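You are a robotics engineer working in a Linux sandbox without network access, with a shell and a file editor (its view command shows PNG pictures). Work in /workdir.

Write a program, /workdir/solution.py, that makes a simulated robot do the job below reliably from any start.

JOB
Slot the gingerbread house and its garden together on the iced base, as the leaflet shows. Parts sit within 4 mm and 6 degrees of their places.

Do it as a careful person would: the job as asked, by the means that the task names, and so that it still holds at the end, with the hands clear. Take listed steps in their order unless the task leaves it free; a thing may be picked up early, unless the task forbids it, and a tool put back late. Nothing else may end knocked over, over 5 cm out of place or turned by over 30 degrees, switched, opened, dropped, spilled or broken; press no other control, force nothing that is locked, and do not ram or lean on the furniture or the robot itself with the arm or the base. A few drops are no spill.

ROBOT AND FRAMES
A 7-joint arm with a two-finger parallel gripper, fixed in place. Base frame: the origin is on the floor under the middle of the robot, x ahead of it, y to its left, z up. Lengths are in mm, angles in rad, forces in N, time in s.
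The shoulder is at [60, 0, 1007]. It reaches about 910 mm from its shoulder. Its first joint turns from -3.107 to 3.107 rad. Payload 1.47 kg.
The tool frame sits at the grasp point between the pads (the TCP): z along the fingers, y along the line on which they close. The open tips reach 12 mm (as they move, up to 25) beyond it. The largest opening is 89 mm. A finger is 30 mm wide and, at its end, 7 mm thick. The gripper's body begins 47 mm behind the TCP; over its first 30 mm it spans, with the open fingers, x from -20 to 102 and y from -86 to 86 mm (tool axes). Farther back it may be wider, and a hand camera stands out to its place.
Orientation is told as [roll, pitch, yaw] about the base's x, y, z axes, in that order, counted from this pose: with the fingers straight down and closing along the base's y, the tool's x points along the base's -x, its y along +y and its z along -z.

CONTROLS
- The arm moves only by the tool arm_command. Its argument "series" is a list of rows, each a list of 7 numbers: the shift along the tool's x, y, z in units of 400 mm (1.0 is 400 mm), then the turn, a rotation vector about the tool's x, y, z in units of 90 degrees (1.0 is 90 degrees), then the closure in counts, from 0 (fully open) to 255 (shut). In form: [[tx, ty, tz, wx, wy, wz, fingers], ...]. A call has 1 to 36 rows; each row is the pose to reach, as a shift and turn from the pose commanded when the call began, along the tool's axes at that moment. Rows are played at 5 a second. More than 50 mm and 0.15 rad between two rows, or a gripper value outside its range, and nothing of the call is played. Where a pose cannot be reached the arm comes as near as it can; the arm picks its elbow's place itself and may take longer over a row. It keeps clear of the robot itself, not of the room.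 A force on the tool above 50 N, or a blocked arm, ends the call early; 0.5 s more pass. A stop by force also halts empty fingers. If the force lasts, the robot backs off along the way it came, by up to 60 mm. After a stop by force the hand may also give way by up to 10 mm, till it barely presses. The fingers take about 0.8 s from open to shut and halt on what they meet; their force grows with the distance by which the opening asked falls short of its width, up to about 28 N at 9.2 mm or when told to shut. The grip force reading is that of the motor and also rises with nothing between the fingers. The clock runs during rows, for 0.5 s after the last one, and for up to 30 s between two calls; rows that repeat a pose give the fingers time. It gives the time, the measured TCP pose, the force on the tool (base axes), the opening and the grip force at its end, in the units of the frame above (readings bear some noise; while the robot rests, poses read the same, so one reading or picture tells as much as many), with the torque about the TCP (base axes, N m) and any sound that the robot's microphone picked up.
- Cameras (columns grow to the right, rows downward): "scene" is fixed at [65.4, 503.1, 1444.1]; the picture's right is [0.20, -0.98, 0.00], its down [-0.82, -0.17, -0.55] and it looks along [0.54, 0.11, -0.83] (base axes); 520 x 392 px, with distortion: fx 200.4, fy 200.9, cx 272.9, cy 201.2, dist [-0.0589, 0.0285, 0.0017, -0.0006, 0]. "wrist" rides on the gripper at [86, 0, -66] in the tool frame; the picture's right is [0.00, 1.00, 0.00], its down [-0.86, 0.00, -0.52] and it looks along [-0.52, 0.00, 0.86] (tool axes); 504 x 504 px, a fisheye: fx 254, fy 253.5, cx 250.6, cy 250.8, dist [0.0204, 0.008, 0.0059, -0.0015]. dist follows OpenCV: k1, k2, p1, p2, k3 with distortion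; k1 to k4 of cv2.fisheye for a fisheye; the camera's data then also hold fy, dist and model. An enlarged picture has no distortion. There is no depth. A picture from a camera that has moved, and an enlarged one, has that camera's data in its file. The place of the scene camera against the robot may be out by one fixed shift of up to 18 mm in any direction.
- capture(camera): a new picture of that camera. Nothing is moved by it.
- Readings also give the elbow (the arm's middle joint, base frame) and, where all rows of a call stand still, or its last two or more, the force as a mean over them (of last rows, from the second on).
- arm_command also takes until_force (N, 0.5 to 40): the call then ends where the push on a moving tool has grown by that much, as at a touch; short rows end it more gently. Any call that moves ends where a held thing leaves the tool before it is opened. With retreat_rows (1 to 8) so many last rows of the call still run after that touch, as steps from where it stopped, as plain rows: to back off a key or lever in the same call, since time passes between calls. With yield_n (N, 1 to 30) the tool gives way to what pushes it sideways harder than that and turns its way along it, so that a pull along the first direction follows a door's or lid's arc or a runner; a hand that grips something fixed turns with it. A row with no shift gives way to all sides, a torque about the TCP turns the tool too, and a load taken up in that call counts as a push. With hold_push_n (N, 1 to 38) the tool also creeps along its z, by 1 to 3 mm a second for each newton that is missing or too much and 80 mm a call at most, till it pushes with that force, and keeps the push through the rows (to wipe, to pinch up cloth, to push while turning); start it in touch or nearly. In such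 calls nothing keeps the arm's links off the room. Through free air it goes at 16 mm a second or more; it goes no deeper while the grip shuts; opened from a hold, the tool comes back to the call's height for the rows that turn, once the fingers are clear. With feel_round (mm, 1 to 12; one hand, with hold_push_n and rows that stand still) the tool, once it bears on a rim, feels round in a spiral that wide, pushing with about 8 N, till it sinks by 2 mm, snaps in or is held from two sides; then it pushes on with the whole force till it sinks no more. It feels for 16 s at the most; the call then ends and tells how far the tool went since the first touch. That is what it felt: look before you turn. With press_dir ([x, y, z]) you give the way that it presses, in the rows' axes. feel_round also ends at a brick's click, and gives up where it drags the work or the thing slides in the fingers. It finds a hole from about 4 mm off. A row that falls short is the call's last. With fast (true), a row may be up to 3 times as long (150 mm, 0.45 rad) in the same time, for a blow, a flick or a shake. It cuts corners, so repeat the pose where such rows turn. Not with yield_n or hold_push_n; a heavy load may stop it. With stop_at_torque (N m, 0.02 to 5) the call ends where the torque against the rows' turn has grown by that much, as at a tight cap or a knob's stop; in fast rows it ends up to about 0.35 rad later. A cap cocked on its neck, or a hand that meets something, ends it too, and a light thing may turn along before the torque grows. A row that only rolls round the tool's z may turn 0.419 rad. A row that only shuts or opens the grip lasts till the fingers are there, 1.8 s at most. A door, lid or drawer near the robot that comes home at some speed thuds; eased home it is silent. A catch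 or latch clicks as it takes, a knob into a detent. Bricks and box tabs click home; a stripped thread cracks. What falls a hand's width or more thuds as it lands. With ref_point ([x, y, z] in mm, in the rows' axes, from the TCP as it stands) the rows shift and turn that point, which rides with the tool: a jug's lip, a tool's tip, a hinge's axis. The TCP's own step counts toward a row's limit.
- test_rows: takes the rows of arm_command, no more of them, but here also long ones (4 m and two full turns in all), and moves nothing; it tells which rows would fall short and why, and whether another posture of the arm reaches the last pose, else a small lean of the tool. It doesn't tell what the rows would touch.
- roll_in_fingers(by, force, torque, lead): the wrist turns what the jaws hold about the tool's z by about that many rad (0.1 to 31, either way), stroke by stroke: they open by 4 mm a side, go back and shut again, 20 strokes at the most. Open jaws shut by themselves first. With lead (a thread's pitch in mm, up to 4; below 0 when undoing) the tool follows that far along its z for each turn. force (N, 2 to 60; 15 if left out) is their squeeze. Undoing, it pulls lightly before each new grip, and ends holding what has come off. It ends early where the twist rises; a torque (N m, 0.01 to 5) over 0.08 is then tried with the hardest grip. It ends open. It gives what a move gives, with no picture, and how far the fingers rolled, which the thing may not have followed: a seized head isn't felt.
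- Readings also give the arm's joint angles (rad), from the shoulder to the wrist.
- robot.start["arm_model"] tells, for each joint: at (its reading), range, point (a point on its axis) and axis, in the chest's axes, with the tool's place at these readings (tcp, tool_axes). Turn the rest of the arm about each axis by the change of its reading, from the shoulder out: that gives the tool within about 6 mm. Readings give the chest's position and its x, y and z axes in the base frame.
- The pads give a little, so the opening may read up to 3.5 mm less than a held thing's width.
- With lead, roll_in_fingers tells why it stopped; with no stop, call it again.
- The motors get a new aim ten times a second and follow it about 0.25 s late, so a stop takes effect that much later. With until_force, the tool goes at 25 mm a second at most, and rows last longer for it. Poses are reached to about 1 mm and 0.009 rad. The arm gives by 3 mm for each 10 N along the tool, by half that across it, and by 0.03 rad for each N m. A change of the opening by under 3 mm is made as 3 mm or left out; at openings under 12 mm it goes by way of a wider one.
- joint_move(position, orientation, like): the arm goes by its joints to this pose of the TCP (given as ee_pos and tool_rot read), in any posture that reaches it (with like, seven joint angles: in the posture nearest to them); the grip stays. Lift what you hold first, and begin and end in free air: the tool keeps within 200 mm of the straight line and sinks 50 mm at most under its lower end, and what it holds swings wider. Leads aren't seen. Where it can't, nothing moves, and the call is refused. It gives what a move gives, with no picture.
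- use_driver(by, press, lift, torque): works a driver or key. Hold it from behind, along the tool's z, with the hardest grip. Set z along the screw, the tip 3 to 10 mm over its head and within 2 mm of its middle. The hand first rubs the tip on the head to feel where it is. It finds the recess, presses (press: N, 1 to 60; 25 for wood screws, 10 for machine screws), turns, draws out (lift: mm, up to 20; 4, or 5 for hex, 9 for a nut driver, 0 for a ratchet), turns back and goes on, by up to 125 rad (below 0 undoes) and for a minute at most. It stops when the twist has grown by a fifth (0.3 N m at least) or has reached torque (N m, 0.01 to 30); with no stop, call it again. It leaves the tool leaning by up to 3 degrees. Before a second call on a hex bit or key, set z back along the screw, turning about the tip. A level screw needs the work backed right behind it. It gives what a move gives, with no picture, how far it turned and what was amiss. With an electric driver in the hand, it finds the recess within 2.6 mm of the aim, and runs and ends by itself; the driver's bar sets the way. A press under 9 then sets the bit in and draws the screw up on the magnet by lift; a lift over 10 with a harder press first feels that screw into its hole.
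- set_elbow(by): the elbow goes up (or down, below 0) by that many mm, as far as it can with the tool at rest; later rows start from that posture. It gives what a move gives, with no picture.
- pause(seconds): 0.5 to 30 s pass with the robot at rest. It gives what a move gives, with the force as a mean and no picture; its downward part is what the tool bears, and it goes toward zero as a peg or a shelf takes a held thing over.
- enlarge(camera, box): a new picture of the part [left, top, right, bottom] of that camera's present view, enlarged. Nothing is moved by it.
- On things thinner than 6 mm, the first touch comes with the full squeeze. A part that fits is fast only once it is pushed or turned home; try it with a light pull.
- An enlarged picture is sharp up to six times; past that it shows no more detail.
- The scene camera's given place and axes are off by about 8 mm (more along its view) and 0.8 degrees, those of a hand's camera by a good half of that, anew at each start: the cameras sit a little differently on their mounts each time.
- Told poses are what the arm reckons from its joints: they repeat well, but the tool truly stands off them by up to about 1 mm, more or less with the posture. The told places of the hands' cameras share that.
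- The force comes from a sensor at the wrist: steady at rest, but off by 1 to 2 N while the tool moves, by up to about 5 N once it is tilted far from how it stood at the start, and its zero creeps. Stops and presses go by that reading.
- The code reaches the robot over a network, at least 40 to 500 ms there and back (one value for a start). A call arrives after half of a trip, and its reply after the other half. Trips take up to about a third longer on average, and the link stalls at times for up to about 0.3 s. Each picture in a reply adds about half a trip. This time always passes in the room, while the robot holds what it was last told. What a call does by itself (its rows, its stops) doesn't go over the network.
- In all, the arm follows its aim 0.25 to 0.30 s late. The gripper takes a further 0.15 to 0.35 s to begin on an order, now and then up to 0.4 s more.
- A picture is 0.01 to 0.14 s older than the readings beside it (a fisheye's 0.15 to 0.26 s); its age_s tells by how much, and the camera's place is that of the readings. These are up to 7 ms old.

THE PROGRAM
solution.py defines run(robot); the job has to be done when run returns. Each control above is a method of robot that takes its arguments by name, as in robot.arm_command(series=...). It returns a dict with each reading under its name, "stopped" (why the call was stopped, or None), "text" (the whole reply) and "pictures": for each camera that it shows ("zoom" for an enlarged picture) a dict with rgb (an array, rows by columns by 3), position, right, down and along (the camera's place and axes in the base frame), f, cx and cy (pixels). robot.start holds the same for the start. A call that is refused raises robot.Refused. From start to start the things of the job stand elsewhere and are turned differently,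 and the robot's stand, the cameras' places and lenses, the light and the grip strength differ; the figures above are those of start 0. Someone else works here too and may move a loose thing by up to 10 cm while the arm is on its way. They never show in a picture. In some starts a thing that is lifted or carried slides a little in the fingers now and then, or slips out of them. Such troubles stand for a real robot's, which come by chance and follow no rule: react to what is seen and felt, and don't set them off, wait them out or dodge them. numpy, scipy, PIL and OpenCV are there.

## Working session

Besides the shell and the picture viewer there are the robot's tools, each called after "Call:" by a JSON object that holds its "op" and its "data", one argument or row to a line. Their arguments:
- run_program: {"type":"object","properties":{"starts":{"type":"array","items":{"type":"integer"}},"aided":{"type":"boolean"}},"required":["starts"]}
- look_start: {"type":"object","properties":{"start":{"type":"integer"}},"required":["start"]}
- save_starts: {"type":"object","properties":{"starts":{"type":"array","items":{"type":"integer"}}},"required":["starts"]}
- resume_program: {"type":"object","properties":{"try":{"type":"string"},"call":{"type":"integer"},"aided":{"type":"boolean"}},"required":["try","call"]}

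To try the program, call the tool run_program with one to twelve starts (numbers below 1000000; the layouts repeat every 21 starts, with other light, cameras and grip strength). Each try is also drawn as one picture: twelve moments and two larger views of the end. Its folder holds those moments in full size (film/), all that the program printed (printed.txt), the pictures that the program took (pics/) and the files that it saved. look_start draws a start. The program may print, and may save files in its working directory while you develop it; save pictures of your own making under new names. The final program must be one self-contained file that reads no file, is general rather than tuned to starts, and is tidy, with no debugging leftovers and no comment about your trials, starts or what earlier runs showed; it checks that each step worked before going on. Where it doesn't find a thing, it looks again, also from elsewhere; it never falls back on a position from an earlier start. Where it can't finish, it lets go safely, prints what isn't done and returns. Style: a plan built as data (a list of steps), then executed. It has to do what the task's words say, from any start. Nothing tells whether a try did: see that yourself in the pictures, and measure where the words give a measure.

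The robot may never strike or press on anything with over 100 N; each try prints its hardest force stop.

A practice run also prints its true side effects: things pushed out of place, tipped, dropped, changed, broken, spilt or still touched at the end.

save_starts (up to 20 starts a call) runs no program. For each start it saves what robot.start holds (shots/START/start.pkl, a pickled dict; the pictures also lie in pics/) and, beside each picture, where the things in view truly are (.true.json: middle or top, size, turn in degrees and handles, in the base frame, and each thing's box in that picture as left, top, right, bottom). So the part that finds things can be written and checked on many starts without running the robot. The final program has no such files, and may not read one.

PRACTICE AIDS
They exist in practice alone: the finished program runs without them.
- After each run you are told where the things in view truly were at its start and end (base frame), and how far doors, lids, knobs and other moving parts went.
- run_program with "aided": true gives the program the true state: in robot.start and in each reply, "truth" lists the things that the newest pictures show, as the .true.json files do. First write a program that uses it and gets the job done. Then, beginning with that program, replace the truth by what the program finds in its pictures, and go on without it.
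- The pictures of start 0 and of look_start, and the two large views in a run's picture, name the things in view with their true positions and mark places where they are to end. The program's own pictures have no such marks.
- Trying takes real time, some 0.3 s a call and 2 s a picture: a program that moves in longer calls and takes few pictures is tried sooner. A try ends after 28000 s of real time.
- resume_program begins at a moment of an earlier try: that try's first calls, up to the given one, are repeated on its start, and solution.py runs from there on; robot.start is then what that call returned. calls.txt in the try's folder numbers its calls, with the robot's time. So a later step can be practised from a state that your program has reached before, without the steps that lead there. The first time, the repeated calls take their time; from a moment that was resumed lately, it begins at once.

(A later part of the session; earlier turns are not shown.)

```bash
cd /workdir && python3 - <<'EOF'
import cv2,numpy as np
r=lambda n:cv2.imread(f'runs/026_start8/fit{n:03d}.jpg')
cv2.imwrite('v/a.png',np.vstack([r(101),r(102),np.hstack([r(103),r(104)])]))
EOF
awk '$1>=726 && $1<910' runs/026_start8/dev.log | grep -E "PROBE|held|STOP|closed" | cut -c1-170
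```

```text
 726.7   closed 17.7 F 3.6 joints [-0.05  0.83  0.09  1.32  0.68  1.54  2.46]
 730.5   held [-0.05  1.11 28.89 -1.36 -2.88  0.14] IH [ 1.1  0.3 -0.  -3.   1.3  0.2] w 17.7 TRUE [ 0.  -2.4  0.8] yaw 0.4 tilt 38
 735.2   held [-0.46  0.15 16.11  0.02 -0.66  0.01] IH [ 0.8  0.7 -0.  -3.8  1.3  0.2] w 17.7 TRUE [ 0.3 -1.3  1. ] yaw 0.6 tilt 41
 746.6   STOP stopped in row 7: the force on the tool changed by as much as was aske [0.1, 0.9, 1.0] w 17.7
 746.6   PROBE [0. 0.] at [ 0.18  0.22  4.33  0.1   0.02 -0.06] F [ 0.06 -0.01  0.7 ] end -0.0
 748.8   held [-0.98  0.13 16.33  4.2   0.95 -0.91] IH [ 0.3  1.3 -0.1 -2.9 -2.9 -0.6] w 17.7 TRUE [ 0.8 -1.5  0.9] yaw 0.8 tilt 44
 759.9   STOP stopped in row 4: the force on the tool changed by as much as was aske [0.4, 0.6, 1.8] w 17.7
 759.9   PROBE [ 0.  -1.1] at [-0.37 -1.21  7.33  0.05  0.11  0.03] F [-0.32  0.17  1.56] end 0.0
 761.9   held [-0.32 -0.96 15.93 -0.67 -0.77  0.19] IH [ 0.6  1.6 -0.1 -3.7 -2.2 -0.5] w 17.7 TRUE [ 1.  -1.6  0.6] yaw 0.3 tilt 43
 777.5   STOP stopped in row 5: the force on the tool changed by as much as was aske [-0.4, 1.5, 1.0] w 17.7
 777.5   PROBE [0.  1.5] at [ 0.05  1.6   5.87  0.1   0.22 -0.25] F [-0.71 -0.06  0.19] end 0.0
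 779.5   held [-0.58  1.49 14.63 -0.68  0.23  0.93] IH [ 0.6  2.  -0.1 -3.2 -1.5  0. ] w 17.7 TRUE [ 1.3 -1.7  0.6] yaw 0.5 tilt 45
 790.7   PROBE [ 0.1 -2.4] at [ 0.19 -2.73  7.58 -0.27 -0.12 -0.35] F [-0.47 -0.25  1.83] end -0.0
 792.7   held [-0.03 -1.84 15.23  0.12 -1.64  0.19] IH [ 0.8  2.1 -0.1 -4.6 -1.5  0.1] w 17.7 TRUE [ 1.2 -1.8  1. ] yaw 0.4 tilt 43
 804.8   STOP stopped in row 4: the force on the tool changed by as much as was aske [-0.1, 1.1, 0.9] w 17.7
 804.8   PROBE [-0.4  0. ] at [-0.76  0.37  7.06 -0.1   0.3  -0.05] F [-0.26 -0.06  0.43] end 0.0
 806.8   held [-0.38 -0.85 15.32 -0.12 -0.49  0.15] IH [ 0.9  2.3 -0.1 -4.9 -1.5  0.1] w 17.7 TRUE [ 1.8 -2.4  1.1] yaw 0.5 tilt 44
 818.2   STOP stopped in row 7: the force on the tool changed by as much as was aske [-0.2, 1.3, 0.9] w 17.7
 818.2   PROBE [0.  2.8] at [-0.26  2.31  4.02  0.07 -0.09 -0.08] F [-0.21  0.14  0.22] end -0.0
 820.4   held [ 0.05  3.82 15.64 -3.95  4.55  2.05] IH [ 1.9  0.1 -0.4 -0.2  2.8  2.3] w 17.7 TRUE [-1.  -2.9  1.6] yaw 0.0 tilt 45
 833.3   STOP stopped in row 5: the force on the tool changed by as much as was aske [0.5, 0.7, 1.3] w 17.7
 833.3   PROBE [ 0.7 -1. ] at [ 0.76 -1.37  6.36  0.15  0.04 -0.07] F [0.03 0.59 1.07] end -0.0
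 835.3   held [ 0.78 -0.26 15.63  0.2  -0.33  0.19] IH [ 1.9  0.2 -0.4 -0.6  2.5  2.3] w 17.7 TRUE [-0.8 -2.2  1.6] yaw 0.4 tilt 40
 849.9   STOP stopped in row 6: the force on the tool changed by as much as was aske [-0.3, 1.5, 1.2] w 17.7
 849.9   PROBE [0.1 3.6] at [-0.45  4.23  5.02  0.05  0.03 -0.23] F [-0.8   0.16  0.37] end 0.0
 852.1   held [ 1.93  3.6  16.03 -2.69  3.68  1.14] IH [ 3.3 -1.6 -1.   3.2  5.   3.2] w 17.7 TRUE [-2.1 -4.   1.4] yaw 0.1 tilt 41
 866.4   STOP stopped in row 5: the force on the tool changed by as much as was aske [0.2, 0.8, 0.8] w 17.7
 866.4   PROBE [1. 0.] at [ 1.11 -0.19  6.57  0.19  0.08 -0.2 ] F [-0.11  0.04  0.56] end 0.0
 868.4   held [ 0.66  0.75 15.91  0.39 -0.66  0.49] IH [ 3.2 -1.5 -1.   3.   4.6  3.3] w 17.7 TRUE [-2.9 -3.4  1.7] yaw -0.1 tilt 37
 879.2   STOP stopped in row 4: the force on the tool changed by as much as was aske [0.1, 1.0, 1.1] w 17.7
 879.2   PROBE [-0.2 -3.9] at [-0.16 -3.78  6.67  0.05  0.08  0.02] F [-0.44  0.3   0.68] end 0.0
 881.2   held [-0.26 -4.38 15.39  0.07 -0.08  0.1 ] IH [ 3.2 -1.4 -1.   2.8  4.7  3.4] w 17.7 TRUE [-2.6 -4.2  2.1] yaw 0.4 tilt 37
 893.9   PROBE [0.7 3. ] at [ 0.39  2.37 -2.25 -0.33 -0.21 -0.24] F [-0.08  0.13  1.63] end -0.0
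```

View /workdir/v/a.png

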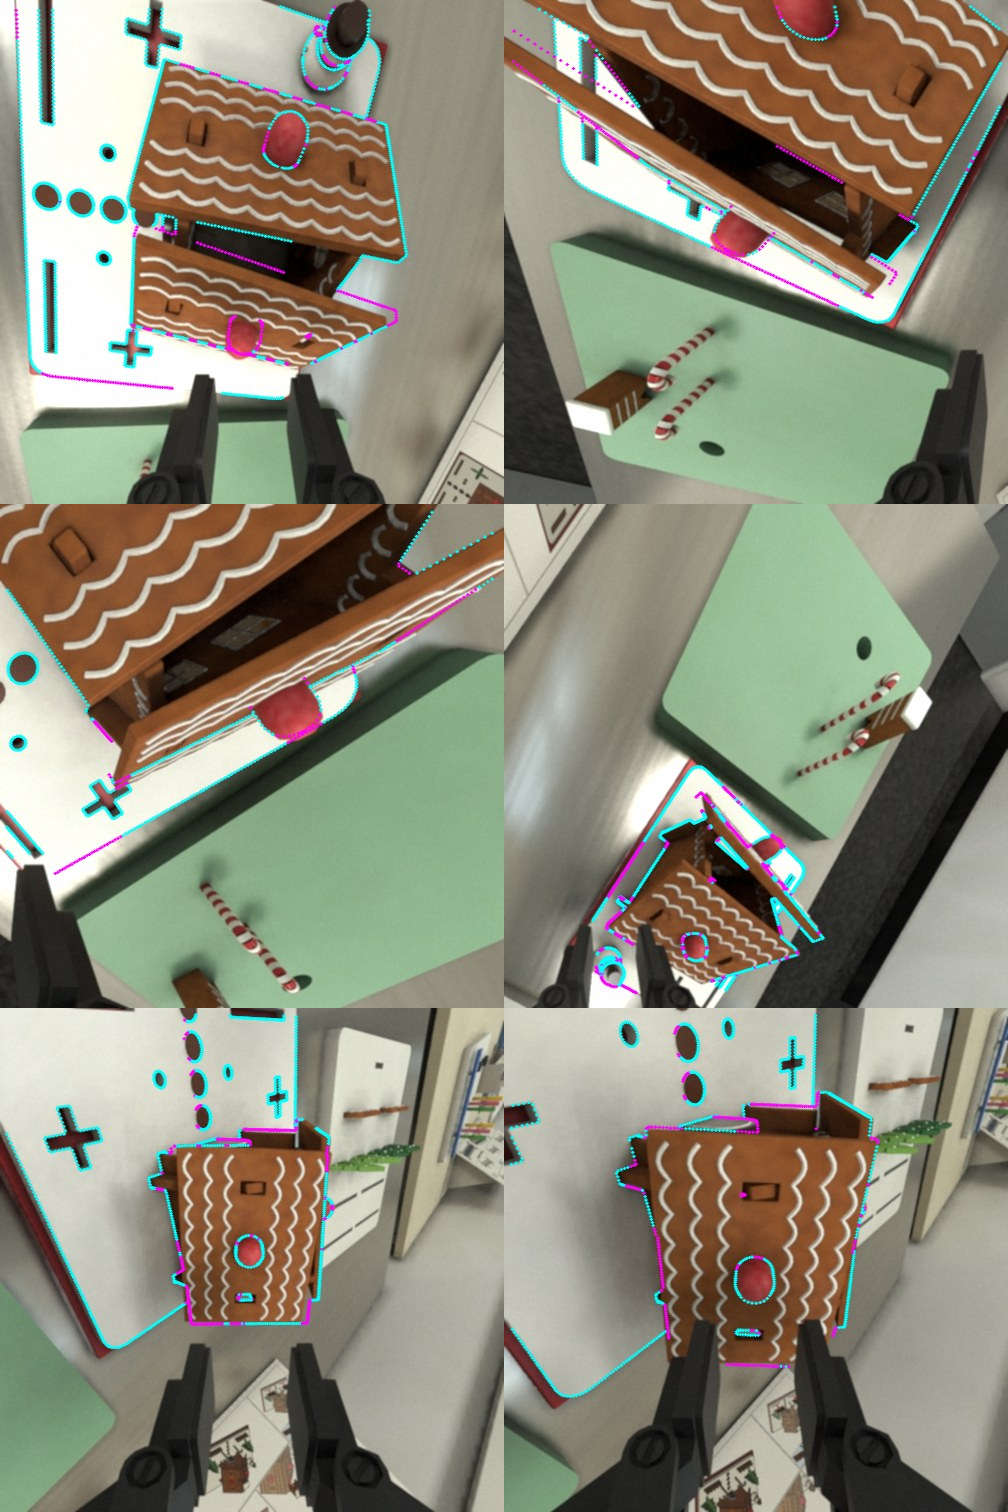

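```bash
cd /workdir && for r in runs/0*; do [ -f $r/dev.log ] && echo -n "$r sq=$(grep -oE 'squeeze=[0-9.]+' $r/solution.py | head -3 | tr '\n' ' ') : " && awk '/closed/{ if ($3<9) printf "%s/%s ", $3, $5 }' $r/dev.log && echo; done | cut -c1-220; for n in 002 003 004 005 006 007 008 009; do echo == $n; head -c 900 runs/${n}_*/printed.txt; done | cut -c1-200 | head -90
```

```text
runs/012_start0 sq= : 
runs/012_start7 sq= : 
runs/013_start1 sq= : 
runs/013_start10 sq= : 
runs/013_start2 sq= : 
runs/013_start3 sq= : 
runs/013_start4 sq= : 
runs/013_start5 sq= : 
runs/013_start6 sq= : 
runs/013_start8 sq= : 
runs/014_start0 sq= : 
runs/014_start2 sq= : 
runs/014_start3 sq= : 
runs/014_start4 sq= : 
runs/014_start5 sq= : 5.6/[-0. 
runs/014_start8 sq= : 
runs/015_start2 sq= : 5.3/[ 4.4/[1.12 4.4/[1.33 5.9/[ 5.3/[ 4.8/[1.24 
runs/015_start4 sq= : 
runs/015_start5 sq= : 5.6/[ 5.2/[ 6.0/[ 5.2/[ 5.2/[ 
runs/015_start8 sq= : 
runs/016_start0 sq= : 5.3/[ 5.3/[0.88 5.3/[ 5.9/[ 5.6/[ 5.3/[ 5.3/[ 0.0/[ 0.0/[ 0.0/[ 0.0/[ 
runs/016_start2 sq= : 5.3/[ 4.4/[1.04 4.4/[1.37 4.4/[ 5.9/[ 
runs/016_start4 sq= : 5.3/[ 5.3/[0.34 5.3/[ 5.3/[ 5.3/[0.2 5.6/[0.49 5.9/[ 5.3/[ 5.3/[0.39 
runs/016_start5 sq= : 5.6/[0.49 5.2/[ 6.0/[ 5.2/[ 5.2/[ 5.2/[ 5.2/[ 
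runs/017_start2 sq= : 
runs/018_start2 sq= : 4.4/[1.04 
runs/019_start2 sq=squeeze=4.6  : 5.5/10.3 5.5/10.5 5.5/10.2 5.5/10.2 5.5/10.5 5.5/10.0 5.5/10.6 5.5/10.6 5.5/10.2 5.5/10.0 5.5/10.5 5.9/10.9 5.9/10.1 5.9/10.6 5.9/10.8 5.9/10.6 5.9/11.2 5.9/10.7 5.9/10.8 5.9/11.3 5.9/10
runs/020_start0 sq=squeeze=4.6  : 5.3/26.7 5.6/10.4 5.6/10.2 5.6/10.7 5.9/27.0 5.6/10.3 5.6/10.6 5.3/26.9 5.6/10.6 5.6/11.0 5.6/10.9 8.1/27.6 
runs/020_start4 sq=squeeze=4.6  : 5.3/26.7 5.3/26.5 5.6/26.5 5.9/27.4 5.3/26.0 5.3/26.6 5.3/27.1 5.3/26.9 5.3/27.5 5.6/26.4 
runs/020_start5 sq=squeeze=4.6  : 5.6/20.4 5.2/20.6 6.0/21.7 5.6/21.0 5.2/20.9 5.2/20.4 
runs/020_start8 sq=squeeze=4.6  : 5.2/26.4 5.2/26.9 6.1/26.4 5.5/27.0 5.5/26.6 
runs/021_start0 sq=squeeze=4.6  : 5.6/10.4 
runs/022_start4 sq=squeeze=4.6  : 
runs/023_start4 sq=squeeze=4.6  : 8.1/27.7 
runs/024_start0 sq=squeeze=4.6  : 8.1/27.7 
runs/025_start0 sq=squeeze=4.6  : 5.3/26.3 5.6/10.7 5.9/26.9 5.6/10.5 5.6/10.4 5.6/10.8 5.6/11.1 5.6/10.4 
runs/025_start8 sq=squeeze=4.6  : 5.2/26.3 5.2/25.9 6.1/27.2 5.5/26.5 5.5/27.2 4.9/26.7 4.9/26.3 5.2/26.8 5.2/26.6 8.1/27.8 
runs/026_start4 sq=squeeze=4.6 squeeze=2.4 squeeze=3  : 5.3/25.8 5.3/27.0 5.6/27.0 5.9/26.8 5.3/26.0 5.3/26.9 5.3/27.1 5.3/26.8 5.3/27.0 5.3/26.6 5.6/26.4 
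runs/026_start8 sq=squeeze=4.6 squeeze=2.4 squeeze=3  : 5.2/26.4 5.2/26.3 6.1/26.7 5.5/27.1 5.5/27.0 5.2/26.6 4.9/27.2 5.2/26.3 5.2/26.6 
== 002
3.17 times; it has an f, cx and cy of its own
zoom {'position': array([  65.4,  503.1, 1444.1]), 'right': array([ 0.1984, -0.9801,  0.    ]), 'down': array([-0.8174, -0.1655, -0.5518]), 'along': array([ 0.5408,  0.1095, -0.834 ]), 'f': 635.2, 'cx
6.30 times; it has an f, cx and cy of its own
zoom {'position': array([  65.4,  503.1, 1444.1]), 'right': array([ 0.1984, -0.9801,  0.    ]), 'down': array([-0.8174, -0.1655, -0.5518]), 'along': array([ 0.5408,  0.1095, -0.834 ]), 'f': 1261.6, 'c
6.24 times; it has an f, cx and cy of its own
zoom {'position': array([  65.4,  503.1, 1444.1]), 'right': array([ 0.1984, -0.9801,  0.    ]), 'down': array([-0.8174, -0.1655, -0.5518]), 'along': array([ 0.5408,  0.1095, -0.834 ]), 'f': 1249.6, 'c
goto [ 579.  339. 1056.] 0.014187689315469666 [ 2.25 -0.56 -1.61  2.07 -0.98  0.3  -2.71]
None [-0.17836184  0.02163816 -0.20275904]
goto [471. 432. 978.] 0.0788162886805251 [ 0.73  0.65  0.12  1.06 -0.04  1.62 -3.  ]
None [ 0.34363489 -0.01578304 -0.38486783]
goto [383. 359. 972.] 0.0007824825843368501 [ 0.67 -0.17  0.17  2.32 -0.03  0.66 -2.97]
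None [ 0.25032337 -0.23722312 -0.19582505]
goto [441. 372. 981.] 0.04963457410391567 [-1.52 -1.62  0.95  1.74  1.69  2.23  1.38]
None [0.48040605 0.03604463 0.34910965]
goto [407. 414. 981.] 0.0002187745293164965 [ 0.61  0.2   0.35  1.78 -0.24  1.14 -1.74]
None [ 0.12799243  0.32548372 -0.15089035]
== 004
goto [645. 395. 902.] 0.04737889669316772 [ 3.   -0.89 -2.14  1.49 -0.89  0.79 -2.88]
None [ 0.24138549  0.54138549 -0.34596588]
goto [730. 310. 902.] 0.0015547284501614288 [ 0.44  0.74 -0.06  1.31  0.29  0.73  2.58]
None [-0.15861451  0.04138549 -0.54596588]
goto [188. 552. 935.] 0.0003012976990140936 [ 1.98  0.2  -0.6   2.05 -0.2   0.64 -2.35]
None [0.06004225 0.10278762 0.05241459]
goto [ 70. 483. 928.] 7.516216114333686e-05 [ 2.14 -0.07 -0.48  2.33 -0.66  0.68 -1.75]
None [ 0.00109743 -0.12847449  0.02050851]
goto [185. 590. 953.] 0.007758347361566871 [ 1.61  0.73 -0.52  1.09  0.43  1.61 -2.75]
None [ 0.93950635 -0.19262892 -0.21674197]
goto [239. 514. 947.] 19.91611676828453 [-0.05  0.84  1.57  1.92 -0.89  1.14 -3.  ]
goto [181. 585. 951.] 0.02446683536827185 [ 1.94  0.54 -0.7   1.49  0.24  1.22 -1.73]
None [0.5334256  0.43534578 0.37848498]
goto [546.  73. 928.] 0.00365595108657288== 005
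wall 1.6857924461364746 [] 29.1 0.1
t: 12.5
ee_pos: [271.2, 580.1, 812.9]
tool_rot: [0.0, -0.002, 2.32]
ft_force: [-0.2, 0.2, 0.2]
ft_torque: [-0.04, -0.02, 0.0]
gripper_width: 29.1
grip_force: 0.1
joint angles: [1.326, 0.668, -0.133, 1.557, 0.103, 0.923, 1.981]
elbow: [121.2, 214.0, 1204.9]
joints allow a turn about the tool's z of: [1.396, -5.585]
chest position: [-0.2, -0.0, 1006.9]
chest axes: [[1.0, 0.0, 0.0], [0.0, 1.0, 0.0], [0.0, 0.0, 1.0]]
5.3 26.3 [-0.3, 0.0, -0.2] [-0.01, -0.05, 0.0]
5.3 26.3 [-0.1, -0.2, -0.4] None
no ik [ 330.  480. 1030.]
stopped in row 1: the force on the tool changed by as much as was asked; the commanded pose now lies on the row's line, as far along as the tool got [ 0.36933033 -0.01075409  1.1       ] [-0.4, -0.3, 
door 1.1278986930847168 [] 30.0 0.0
t: 45.2
ee_pos: [97.8, 507.2, 802.4]
tool_rot: [0.0, -0.002, 2.325]
ft_force: [-0.1, 0.0, 0.1]
ft_to== 006
['stopped', 'text', 't', 'ee_pos', 'tool_rot', 'ft_force', 'ft_torque', 'gripper_width', 'grip_force', 'joint angles', 'elbow', "joints allow a turn about the tool's z of", 'chest position', 'chest ax
t: 94.6
ee_pos: [317.2, 618.7, 1000.9]
tool_rot: [0.002, 0.005, 2.321]
ft_force: [-0.2, -0.5, 0.1]
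ft_torque: [0.06, -0.03, -0.01]
gripper_width: 0.0
grip_force: 22.2
joint angles: [1.246, 0.853, -0.178, 0.695, 0.129, 1.604, 1.953]
elbow: [150.0, 239.0, 1160.7]
chest position: [-0.2, -0.0, 1006.9]
chest axes: [[1.0, 0.0001, 0.0], [-0.0001, 1.0, 0.0], [0.0, 0.0, 1.0]]
heard: thud
stopped: the held thing left the tool; the commanded pose is now the measured one
t: 97.0
ee_pos: [315.8, 620.6, 870.9]
tool_rot: [0.002, 0.005, 2.323]
ft_force: [-0.3, 0.0, -1.0]
ft_torque: [-0.02, -0.05, -0.01]
gripper_width: 0.0
grip_force: 22.6
joint angles: [1.283, 0.82, -0.171,== 007
True
0 88.8
120 47.3
190 22.4
255 0.0
True
door 5.9 None
refused it found no way there; nothing moved
5.9
[54.46811988 -1.73038539 59.8       ] [0.0, -0.3, -0.2]
fence 5.3 None
5.3
[-0.06822547  0.12904912  0.6       ] [-0.4, -0.2, -0.2]
```

```bash
cd /workdir && grep -E "MOVE|closed|TROUBLE|SOUND|STOP" runs/016_start0/dev.log | tail -22 | cut -c1-170; grep -h SOUND runs/0*/dev.log | cut -c8-100 | sort | uniq -c; head -c 1500 runs/019_start2/printed.txt; ls -la dev/x*.py
```

```text
 392.3   STOP stopped in row 12: the force on the tool changed by as much as was ask [-1.0, 0.1, 1.0] w 5.3
 403.0 MOVE front gable
 417.8   closed 5.3 joints [ 1.27  0.99 -0.02  1.    0.38  1.02  1.9 ]
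 446.1   STOP stopped in row 13: the force on the tool changed by as much as was ask [-1.0, 0.0, -0.1] w 5.3
 456.9 MOVE snowman
 480.8   closed 15.1 joints [ 0.13  1.01 -0.15  1.03  0.42  0.84  2.3 ]
 482.5   STOP stopped in row 5: the held thing left the tool; the commanded pose is  [-0.1, 0.1, -0.2] w 0.0
 482.5 TROUBLE the snowman didn't come up
 522.2 TROUBLE the snowman isn't where it was
 570.5   STOP stopped in row 1: the held thing left the tool; the commanded pose is  [-0.5, 0.3, 0.4] w 0.0
 570.5   closed 0.0 joints [ 0.13  1.1  -0.14  0.89  0.14  0.79 -0.01]
 574.3 TROUBLE the fingers missed the snowman
 595.6   closed 0.0 joints [ 0.15  1.14 -0.16  0.83  0.11  0.82  0.1 ]
 599.9 TROUBLE the fingers missed the snowman
 621.2   STOP stopped in row 1: the held thing left the tool; the commanded pose is  [-0.2, 0.0, -0.8] w 0.0
 621.2   closed 0.0 joints [ 0.08  1.02 -0.04  1.16  0.18  0.46 -0.26]
 625.1 TROUBLE the fingers missed the snowman
 644.4   STOP stopped in row 1: the held thing left the tool; the commanded pose is  [0.0, -0.1, -0.6] w 0.0
 644.4   closed 0.0 joints [ 0.06  1.02 -0.    1.16  0.12  0.45 -0.23]
 648.2 TROUBLE the fingers missed the snowman
 655.9 TROUBLE the snowman can't be put in its place
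    LOG('MOVE', part.name); r = _move(self, part, *a)
-rw-r--r-- 1 agent agent 1300 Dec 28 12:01 dev/x1.py
-rw-r--r-- 1 agent agent 1151 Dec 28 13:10 dev/x10.py
-rw-r--r-- 1 agent agent 2056 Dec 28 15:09 dev/x11.py
-rw-r--r-- 1 agent agent 3073 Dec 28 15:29 dev/x12.py
-rw-r--r-- 1 agent agent 1577 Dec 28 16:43 dev/x13.py
-rw-r--r-- 1 agent agent 1659 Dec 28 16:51 dev/x14.py
-rw-r--r-- 1 agent agent 1263 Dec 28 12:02 dev/x2.py
-rw-r--r-- 1 agent agent 1694 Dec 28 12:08 dev/x3.py
-rw-r--r-- 1 agent agent  412 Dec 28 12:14 dev/x4.py
-rw-r--r-- 1 agent agent 1440 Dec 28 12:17 dev/x5.py
-rw-r--r-- 1 agent agent  871 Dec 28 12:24 dev/x6.py
-rw-r--r-- 1 agent agent 1796 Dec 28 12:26 dev/x7.py
-rw-r--r-- 1 agent agent 1317 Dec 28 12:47 dev/x8.py
-rw-r--r-- 1 agent agent 1451 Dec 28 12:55 dev/x9.py
-rw-r--r-- 1 agent agent 1439 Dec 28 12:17 dev/xh.py
```

View /workdir/runs/016_start0/film.png

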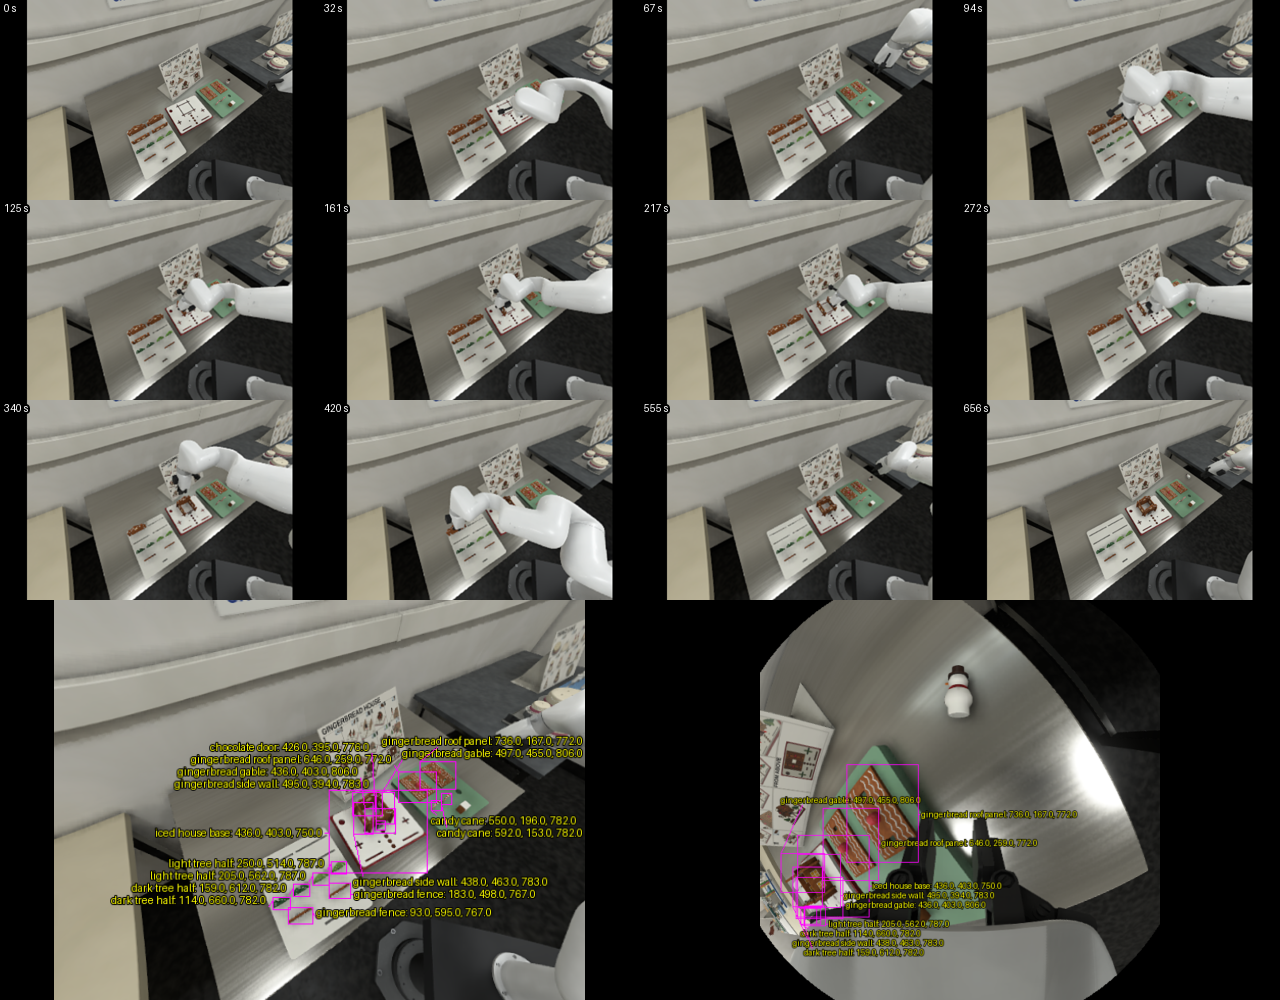

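```bash
cd /workdir && for r in runs/01[5-9]*; do awk -v r=$r '/MOVE/{m=$3" "$4" "$5} /closed|TROUBLE/{ if (m ~ /roof|chim/) print r, m, substr($0,1,90) }' $r/dev.log; done | head -20; cat dev/x11.py dev/x12.py; grep -v fit runs/019_start2/dev.log | grep -v '^ *[0-9.]* \{8\}' | cut -c1-130 | tail -120 | awk 'NR%2==0' | head -50
```

```text
runs/016_start4 left roof panel  529.2   closed 15.7 joints [-0.66  0.52  0.36  1.91 -0.26  0.75 -0.15]
runs/016_start4 left roof panel  622.9 TROUBLE the left roof panel won't go in
runs/016_start4 left roof panel  728.0 TROUBLE the left roof panel won't go in
runs/016_start4 left roof panel  826.2 TROUBLE the left roof panel won't go in
runs/016_start4 left roof panel  956.3 TROUBLE the left roof panel won't go in
runs/016_start4 left roof panel 1070.5 TROUBLE the left roof panel won't go in
runs/016_start4 left roof panel 1186.2 TROUBLE the left roof panel won't go in
runs/016_start4 left roof panel 1199.7 TROUBLE the left roof panel can't be put in its place
runs/016_start5 left roof panel  680.1   closed 16.4 joints [ 0.07  0.3  -0.32  2.24  0.16  0.62 -0.4 ]
runs/016_start5 left roof panel  726.0   closed 16.8 joints [ 0.22  0.27  0.17  2.03 -0.2   0.84  2.05]
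runs/016_start5 left roof panel  785.7 TROUBLE the left roof panel isn't where it was put
runs/016_start5 left roof panel  980.9 TROUBLE the left roof panel isn't to be seen
runs/016_start5 left roof panel 1176.8 TROUBLE the left roof panel isn't to be seen
runs/016_start5 left roof panel 1404.7 TROUBLE the left roof panel isn't to be seen
runs/016_start5 left roof panel 1621.9 TROUBLE the left roof panel isn't to be seen
runs/016_start5 left roof panel 1621.9 TROUBLE the left roof panel can't be put in its place

def _exp(self):
    self.prepare(); arm = self.arm; sc = self.scene
    def close(c, wait=5):
        arm.closure = c; aim = arm.aim; arm.send([aim] * wait); arm.aim = aim
        r = DEV['reply']; return r['gripper_width'], r['grip_force']
    for c in (200, 236, 200, 238, 200, 239, 200, 240, 200, 241, 200, 242, 150, 202, 150, 204, 150, 206, 150, 208, 150, 165, 100, 175):
        w = close(c, 2)
        if c not in (200, 150, 100): LOG('free', c, w)
    for name, cs in (('left side wall', (236, 237, 238, 239, 240, 241, 242, 244)), ('left roof panel', (201, 202, 203, 204, 205, 206, 207)),
                     ('left dark tree half', (238, 239, 240, 242, 255)), ('chimney', None), ('snowman', (186, 188, 190, 192, 194))):
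        part = next(p for p in sc.parts if p.name == name)
        try:
            tr = choose_transfer(self.kinematics, part, [part.pose], 0, sc.bodies)
            LOG('PART', name, tr.width)
            if cs is None: c0 = arm.counts(tr.width); cs = range(c0 - 2, c0 + 9, 2)
            arm.fingers(gap_for(tr.width))
            for back in (100, 45):
                self.mover.travel(part.pose @ tr.grip @ shift(z=-back)); sc.measure(part)
            T = shift(z=2.5) @ part.pose @ tr.grip
            arm.follow([T], step=4.5, until_force=7)
            for c in cs:
                arm.send([arm.aim] * 3); f0 = np.array(DEV['reply']['ft_force'])
                w = close(c); w2 = close(c, 20); f1 = np.array(DEV['reply']['ft_force'])
                sc.eyes.look('wrist', around(part, 10))
                fs = []
                for dz in (2, 4):
                    arm.send([shift(z=-dz) @ T] * 4); fs.append(np.array(DEV['reply']['ft_force']) - f0)
                    if fs[-1][2] > 14: break
                LOG('count', c, w, w2, f1 - f0, 'push', *fs, 'z', arm.pose[2, 3] - T[2, 3], 'call', DEV['calls'])
                arm.fingers(gap_for(tr.width)); arm.send([T] * 3)
            sc.eyes.look('wrist', around(part, 10))
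            self.let_go(tr.width)
        except Trouble: pass
Builder.build = _exp

def _exp(self):
    self.prepare(); arm = self.arm; sc = self.scene
    def true_z(part):
        sc.eyes.look('wrist', around(part, 10)); return _truth(part)
    for name in ('left side wall', 'door'):
        part = next(p for p in sc.parts if p.name == name)
        self.pick(part); place = self.place
        def over(height, x=0.0, y=0.0, yaw=0.0): return self.base.pose @ place @ spot(x, y, height, yaw * DEG) @ inverse(part.pose) @ arm.pose
        def height(): return between(self.base.pose @ place, part.pose)[2]
        def down(): return (arm.aim[:3, :3].T @ -Z).tolist()
        def lower(x=0, y=0, yaw=0): return arm.follow([over(height() - 1, x, y, yaw), over(-2, x, y, yaw)], step=1.0, until_force=3)
        def here(): return between(self.base.pose @ place, part.pose)
        self.mover.travel(over(26)); sc.measure_held(part, 4)
        for method, dx, dy, yaw in [('plain', 0, 0, 0), ('feel', 2.2, 0, 0), ('shuffle', 2.2, 0, 0), ('feel', 0, 1.6, 0), ('scrub', 0, 1.6, 0), ('feel', -2, -1.5, 0), ('scrub', -2, -1.5, 0), ('shuffle', -2.2, 0, 0), ('feel', 0, 0, 1.0), ('scrub', 0, 0, 1.0)]:
            LOG('TRIAL', name, method, dx, dy, yaw)
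            arm.follow([over(13)], step=3); sc.measure_held(part)
            for _ in range(2):
                if apart(arm.pose, over(13, dx, dy, yaw))[1] > 0.2 * DEG or abs(dx) + abs(dy): arm.settle(over(13, dx, dy, yaw), Z)
            lower(dx, dy, yaw); LOG('  RESULT lower', _held(arm), true_z(part))
            t0 = DEV['t']; A = arm.aim; R = (self.base.pose @ place)[:3, :3]
            if method == 'feel':
                arm.send([A] * 3, hold_push_n=4, feel_round=3.5, press_dir=down())
            elif method in ('shuffle', 'scrub'):
                pts = [(0, 0), (1, 0), (2, 0), (2.8, 0), (2.8, 0), (2, 0), (1, 0), (0, 0), (-1, 0), (-2, 0), (-2.8, 0), (-2.8, 0), (-2, 0), (-1, 0), (0, 0), (0, 0)]
                if method == 'scrub': pts = [(2.8 * np.sin(k * np.pi / 4), 1.8 * np.sin(k * np.pi / 16)) for k in range(33)]
                arm.send([shift(*R @ (x, y, 0)) @ A for x, y in pts], hold_push_n=3, press_dir=down())
            if method != 'plain':
                r = DEV['reply']; LOG('  RESULT', method, '%.1fs' % (DEV['t'] - t0), _held(arm), r['ft_force'], true_z(part), r['stopped'], '|', [l[:200] for l in r['text'].split('\n') if 'felt' in l or 'went' in l or 'push' in l])
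            if height() > 6:
                arm.follow([over(13)], step=2); sc.measure_held(part, 2); arm.settle(over(13), Z); lower()
                if height() > 2: arm.send([arm.aim] * 3, hold_push_n=4, feel_round=3.5, press_dir=down())
                LOG('  again', _held(arm), true_z(part))
                if height() > 6: return
            part.put(self.base.pose @ place, self.base); self.let_go(6); sc.examine(part, True)
            self.pick(part); place = self.place
        arm.follow([over(13)], step=3); sc.measure_held(part); arm.settle(over(13), Z); lower()
        if height() > 6: return
        part.put(self.base.pose @ place, self.base); self.let_go(6)
Builder.build = _exp
 670.1   RESULT lower [-0.07  1.02  3.91 -0.13 -0.24  0.31] TRUE [-18.8  -0.8   0.4] yaw -0.1 tilt 76
 673.7   RESULT feel 3.6s [-1.03  0.41 -2.19  0.1  -0.01  0.02] [-0.5, 0.8, 1.6] TRUE [-17.8  -0.2   2.1] yaw -0.7 tilt 74 stopped
 680.0   examined False [0. 0. 0. 0. 0. 0.] TRUE [-20.1   0.6   0. ] yaw 0.2 tilt 80
 681.7   route [-0.  0.  0.] [0. 0. 0.] 0.1s
 685.8   measured True TRUE [-20.6  -0.5   0.2] yaw 1.4 tilt 80
 690.8   guarded True None [-0.5, 0.4, 0.7]
 694.2 TRIAL door scrub 0 1.6 0
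 697.8   settle [-0.19  1.44 12.57 -0.02  0.12 -0.17]
 703.0   STOP stopped in row 14: the force on the tool changed by as much as was ask [-0.6, 0.4, 0.3] w 5.9
 703.0   RESULT lower [-0.19  1.38  2.27 -0.08  0.12 -0.05] TRUE [-20.1  -0.4   0.6] yaw -0.6 tilt 81
 710.5   RESULT scrub 7.5s [-0.53  0.66 -2.03 -0.31  0.18 -0.05] [0.9, 2.6, 2.0] TRUE [-20.5  -0.5   1.8] yaw 2.3 tilt 82 None | [
 716.5   grip (array([ 0.,  0., 39.]), array([-1.,  0.,  0.]), 'lean 0 0 cost 0.4') 0.1s
 720.4   measured True TRUE [-20.2  -0.7   0.2] yaw -0.4 tilt 83
 725.9   guarded True None [-0.5, 0.2, 0.3]
 728.9   closed 5.9 F 11.2 joints [ 1.09  0.55 -0.22  1.84  0.16  0.77  1.54]
 732.4   held [ 0.39  0.   12.92 -0.33  0.28 -0.08] IH [ 0.  0.  0.  0. -0.  0.] w 5.9 TRUE [-20.7  -0.5  -0.1] yaw 2.3 tilt 83
 736.2   settle [-1.84 -1.52 12.63  0.11  0.   -0.  ]
 739.0   guarded False [-1.28 -1.77  4.43  0.11 -0.11 -0.  ] [-1.5, 1.8, -0.2]
 748.2   STOP stopped in row 3: it sank and bears again, or is held from two sides;  [-0.2, 0.6, 1.5] w 5.9
 751.9   route [ 0. -0. 35.] [0. 0. 0.] 0.1s
 754.5   grip (array([ 0.,  0., 39.]), array([-1.,  0.,  0.]), 'lean 0 0 cost 0.4') 0.1s
 758.2   measured True TRUE [-20.1   0.3  -0.9] yaw 0.6 tilt 85
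 764.0   guarded True None [-0.5, 0.1, 0.5]
 767.0   closed 5.9 F 10.7 joints [ 1.1   0.54 -0.24  1.85  0.17  0.76  1.55]
 770.5   held [ 0.83  0.08 12.25 -0.25 -0.34 -0.41] IH [ 0.  0.  0.  0. -0.  0.] w 5.9 TRUE [-19.9  -0.5  -1.2] yaw -2.4 tilt 92
 774.4   settle [-1.49 -1.41 13.05  0.16  0.16  0.1 ]
 776.9   guarded False [-1.2  -1.08  6.55  0.27  0.16  0.1 ] [-1.8, 1.2, -0.2]
 784.4   SHORT [ 2.03 -0.06  8.01  0.17 -0.17  0.17] [ 1.08  0.56 -0.23  1.82  0.17  0.78  1.52]  turn about the tool's z of: [1.9
 788.1   route [ 0.  0. 35.] [0. 0. 0.] 0.1s
 790.8   grip (array([ 0.,  0., 39.]), array([-1.,  0.,  0.]), 'lean 0 0 cost 0.4') 0.1s
 794.5   measured True TRUE [-20.1  -0.4  -0.9] yaw 0.2 tilt 90
 800.4   guarded True None [-0.7, 0.2, 0.4]
 802.9   closed 5.9 F 10.8 joints [ 1.11  0.55 -0.24  1.84  0.18  0.77  1.55]
 806.5   held [ 0.06 -0.34 12.55 -0.45  0.14 -0.4 ] IH [ 0.  0.  0.  0. -0.  0.] w 5.9 TRUE [-21.5  -0.4  -0.9] yaw 86.6 tilt 90
 810.2   settle [-1.9   0.01 13.93 -0.   -0.11  0.22]
 814.5   RESULT lower [-1.34  0.   -1.77  0.05 -0.11  0.1 ] TRUE [-19.9  -0.7   2.7] yaw -0.8 tilt 80
 822.5   route [ 0. -0. 35.] [0. 0. 0.] 0.1s
 825.1   grip (array([ 0.,  0., 39.]), array([-1.,  0.,  0.]), 'lean 0 0 cost 0.4') 0.1s
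 828.9   measured True TRUE [-20.9  -0.3   0.1] yaw 0.3 tilt 79
 834.7   guarded True None [-0.6, 0.5, 0.5]
 837.2   closed 5.9 F 11.3 joints [ 1.1   0.55 -0.24  1.83  0.18  0.78  1.54]
 840.8   held [ 0.95 -0.46 12.6  -0.04 -0.2  -0.13] IH [0. 0. 0. 0. 0. 0.] w 5.9 TRUE [-20.9  -0.4   0.5] yaw 0.4 tilt 79
 844.6   settle [ 0.09  0.25 13.39 -0.23  0.17  1.28]
 848.3   guarded False [ 0.35 -0.63  1.09 -0.23  0.17  1.28] [-1.2, 0.7, 0.5]
 857.7   STOP stopped in row 3: it sank and bears again, or is held from two sides;  [-0.2, 3.2, 0.4] w 5.9
 861.5   route [ 0.  0. 35.] [0. 0. 0.] 0.1s
 864.2   grip (array([ 0.,  0., 39.]), array([-1.,  0.,  0.]), 'lean 0 0 cost 0.4') 0.1s
 867.9   measured True TRUE [-19.7  -0.8   1.1] yaw 0.4 tilt 77
 873.7   guarded True None [-0.7, 0.4, 0.5]
 876.5   closed 5.9 F 10.7 joints [ 1.11  0.55 -0.24  1.85  0.18  0.77  1.54]
```

```bash
cd /workdir && grep -E "free|count|PART" runs/018_start2/dev.log | cut -c1-200; grep -E "free|count|PART" runs/017_start2/dev.log | cut -c1-200 | head
```

```text
 104.6 free 236 (5.9, 0.0)
 107.5 free 238 (5.9, 0.1)
 110.7 free 239 (5.9, 0.0)
 113.9 free 240 (5.9, 0.0)
 116.8 free 241 (4.0, 0.0)
 120.1 free 242 (3.5, 0.0)
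 123.3 free 202 (18.7, 0.1)
 126.4 free 204 (17.6, 0.0)
 129.3 free 206 (16.7, 0.1)
 132.3 free 208 (16.7, 0.1)
```

```bash
cd /workdir && awk '$1>=132' runs/018_start2/dev.log | grep -v '^ *[0-9.]* \{8\}' | cut -c1-220 | head -40; tail -c 1500 runs/018_start2/dev.log; ls runs/018_start2 | head -30
```

```text
  File "solution.py", line 1887, in run
    try: _run(robot)
  File "solution.py", line 1801, in run
    Builder(robot).build()
    ~~~~~~~~~~~~~~~~~~~~^^
  File "solution.py", line 1968, in _exp
    self.mover.travel(over(26)); sc.measure_held(part, 4)
  File "solution.py", line 1849, in g
    r = f(self, *a, **k); after(self, a, k, r); return r
TypeError: Scene.measure_held() missing 2 required positional arguments: 'reach' and 'cameras'
5 front_gable 35/0.75 left_dark_tree_half 45/0.55 right_dark_tree_half 9/0.48 left_light_tree_half 74/0.54 right_light_tree_half 69/0.50 left_fence 11/
 108.4         left side wall [-0.    0.01 -0.   -0.06  0.    0.15] 
 108.4         rack [-1.   -0.08  0.54 -0.06  0.14  0.09] 
 108.4   measured True TRUE [ 0.8 -0.2  0.8] yaw -0.5 tilt 0
 110.7   fit002 0.5s rack 103/0.86 left_side_wall 251/0.93 right_side_wall 178/0.96 back_gable 13/0.09 front_gable 7/0.54 left_dark_tree_half 33/0.61 left_light_tree_half 67/0.50 right_light_tree_half 63/0.46 left_fence 12/0.34 right_fence 58/0.91
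 110.7         left side wall [ 0.    0.04 -0.   -0.02 -0.   -0.08] 
 110.7         rack [ 0.26  0.19  0.07 -0.01 -0.04 -0.02] 
 110.7   measured True TRUE [ 0.6 -0.4  0.6] yaw -0.4 tilt 0
 114.6   guarded True None [-0.3, 0.1, 0.5]
 116.1   closed 4.4 joints [1.04 0.64 0.23 1.71 0.25 0.61 2.03]
 118.4   route [-0.  0. 70.] [ 0.  0. 35.] 0.2s
 123.5 Traceback (most recent call last):
  File "solution.py", line 1887, in run
    try: _run(robot)
         ~~~~^^^^^^^
  File "solution.py", line 1801, in run
    Builder(robot).build()
    ~~~~~~~~~~~~~~~~~~~~^^
  File "solution.py", line 1968, in _exp
    self.mover.travel(over(26)); sc.measure_held(part, 4)
                                 ~~~~~~~~~~~~~~~^^^^^^^^^
  File "solution.py", line 1849, in g
    r = f(self, *a, **k); after(self, a, k, r); return r
TypeError: Scene.measure_held() missing 2 required positional arguments: 'reach' and 'cameras'

calls.txt
dev.log
film
film.png
fit001.jpg
fit002.jpg
looks.pkl
pics
printed.txt
solution.py
```

```bash
cd /workdir && grep -E "free|count|PART" runs/017_start2/dev.log | cut -c1-200 | tail -n +11
```

```text
 135.0 free 165 (31.7, 0.1)
 138.1 free 175 (27.5, 0.1)
 138.1 PART left side wall 6.0
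 167.9 count 236 (7.7, 0.1) (7.7, 0.0) [-0.1  0.  -0.1] push [-0.4  0.   0.1] [-0.2  0.  -0.1] z -3.9763432818433557 call 84
 181.5 count 237 (7.3, 0.1) (7.3, 0.0) [-0.1  0.1 -0.2] push [ 0.3  0.1 -0.1] [ 0.3  0.1 -0.2] z -3.0763432818432648 call 92
 195.5 count 238 (6.4, 0.1) (6.4, 0.1) [0.  0.1 0.2] push [0.  0.2 0.2] [0.  0.  0.2] z -4.27634328184331 call 100
 209.3 count 239 (5.9, 1.9) (5.9, 2.5) [0.1 0.  0.1] push [0.  0.3 2.1] [0.  0.  1.8] z -4.076343281843265 call 108
 223.5 count 240 (5.9, 0.8) (5.9, 0.0) [-0.1  0.   0.1] push [-0.1 -0.1  0. ] [-0.2  0.2  0.1] z -4.076343281843265 call 116
 237.4 count 241 (5.9, 4.7) (5.9, 4.7) [ 0.2  0.2 -0.1] push [ 0.  -1.   3.1] [ 0.3 -0.1  4.6] z -2.4763432818433557 call 124
 251.6 count 242 (5.5, 5.2) (5.5, 5.2) [ 0.   0.1 -0.1] push [ 0.4 -0.4 -0.1] [ 1.9 -1.6  2.6] z -2.7763432818433103 call 132
 265.5 count 244 (5.5, 5.2) (5.5, 5.5) [ 0.2 -0.1  0. ] push [ 0.1 -1.1  3.1] [-0.1 -1.   4.9] z -0.876343281843333 call 140
 271.6 PART left roof panel 18.0
 296.8 count 201 (18.7, 0.0) (18.7, 0.1) [0.1 0.  0. ] push [ 0.  -0.1  0.1] [0.3 0.  2.5] z -3.2761464318131175 call 158
 311.1 count 202 (18.7, 0.2) (18.7, 0.3) [-0.2  0.1 -0.1] push [-0.1  0.1  0.1] [-0.2  0.1  2.7] z -3.2761464318131175 call 166
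 324.9 count 203 (18.0, 0.3) (18.0, 0.1) [-0.1  0.1  0.1] push [0.  0.1 0.1] [0.1 0.2 1.8] z -3.2761464318131175 call 174
 338.5 count 204 (18.0, 0.4) (18.0, 0.1) [0.  0.  0.1] push [ 0.2 -0.2  0. ] [0.3 0.5 1.9] z -3.1761464318130948 call 182
 352.7 count 205 (17.6, 1.9) (17.6, 1.6) [0.1 0.1 0.3] push [0.5 0.1 1.4] [-0.6 -0.7  2.6] z -3.3761464318131402 call 190
 366.3 count 206 (17.6, 1.6) (17.6, 1.6) [-0.1 -0.1  0.1] push [0.8 0.  1.9] [-0.8 -0.8  2.7] z -3.2761464318131175 call 198
 379.9 count 207 (17.6, 2.5) (17.6, 2.3) [0.  0.  0.1] push [0.5 0.4 1.1] [-0.3  0.2  2.7] z -3.1761464318130948 call 206
 385.6 PART left dark tree half 6.0
 412.6 count 238 (6.8, 0.0) (6.8, 0.0) [0.  0.1 0. ] push [0.9 0.5 0.1] [0.8 0.1 3.9] z -1.3687677612373363 call 225
 426.6 count 239 (5.9, 0.3) (5.9, 0.5) [ 0.6  0.3 -0.1] push [ 0.6  0.3 -0.3] [0.4 0.4 0.3] z -3.8687677612373363 call 233
 440.5 count 240 (5.3, 4.5) (5.3, 3.9) [ 0.8  0.5 -0.1] push [ 0.3 -0.9  2.6] [0.1 0.6 3.8] z -3.3687677612373363 call 241
 454.3 count 242 (5.3, 5.0) (5.3, 4.8) [ 0.7  0.3 -0.2] push [ 2.4 -1.1  0.1] [ 0.8 -1.1  1.6] z -2.668767761237291 call 249
 468.1 count 255 (4.4, 26.3) (4.4, 26.6) [0.  0.  0.1] push [-0.2 -0.7  2.7] [ 0.6 -3.8  6.3] z -0.2687677612373136 call 257
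 474.2 PART chimney 31.6
 499.4 count 163 (31.9, 0.0) (31.9, 0.0) [0.  0.1 0. ] push [0.1 0.2 0.2] [0.2 0.2 0.3] z -3.842281442615217 call 275
 513.2 count 165 (31.2, 0.4) (31.2, 0.2) [ 0.  -0.1  0. ] push [ 0.2 -0.2  0.6] [ 0.1 -0.1  0.6] z -4.142281442615285 call 283
 526.8 count 167 (30.8, 2.2) (30.8, 1.4) [-0.2 -0.1  0.2] push [0.2 0.6 1.2] [-0.5  0.2  0.7] z -4.042281442615263 call 291
 540.7 count 169 (30.8, 2.5) (30.8, 2.0) [0.1 0.  0.3] push [-0.1 -0.1  1.9] [ 0.1 -0.4  2. ] z -3.6422814426152854 call 299
 554.4 count 171 (30.8, 2.7) (30.8, 2.4) [ 0.  -0.1  0.3] push [0.1 0.  2.3] [0.  0.1 2.4] z -3.1422814426152854 call 307
 568.2 count 173 (30.4, 4.7) (30.4, 4.4) [0.  0.1 0.2] push [0.1 0.9 3.1] [-0.5  0.9  4.1] z -2.44228144261524 call 315
    LOG('PART', name, tr.width)
```

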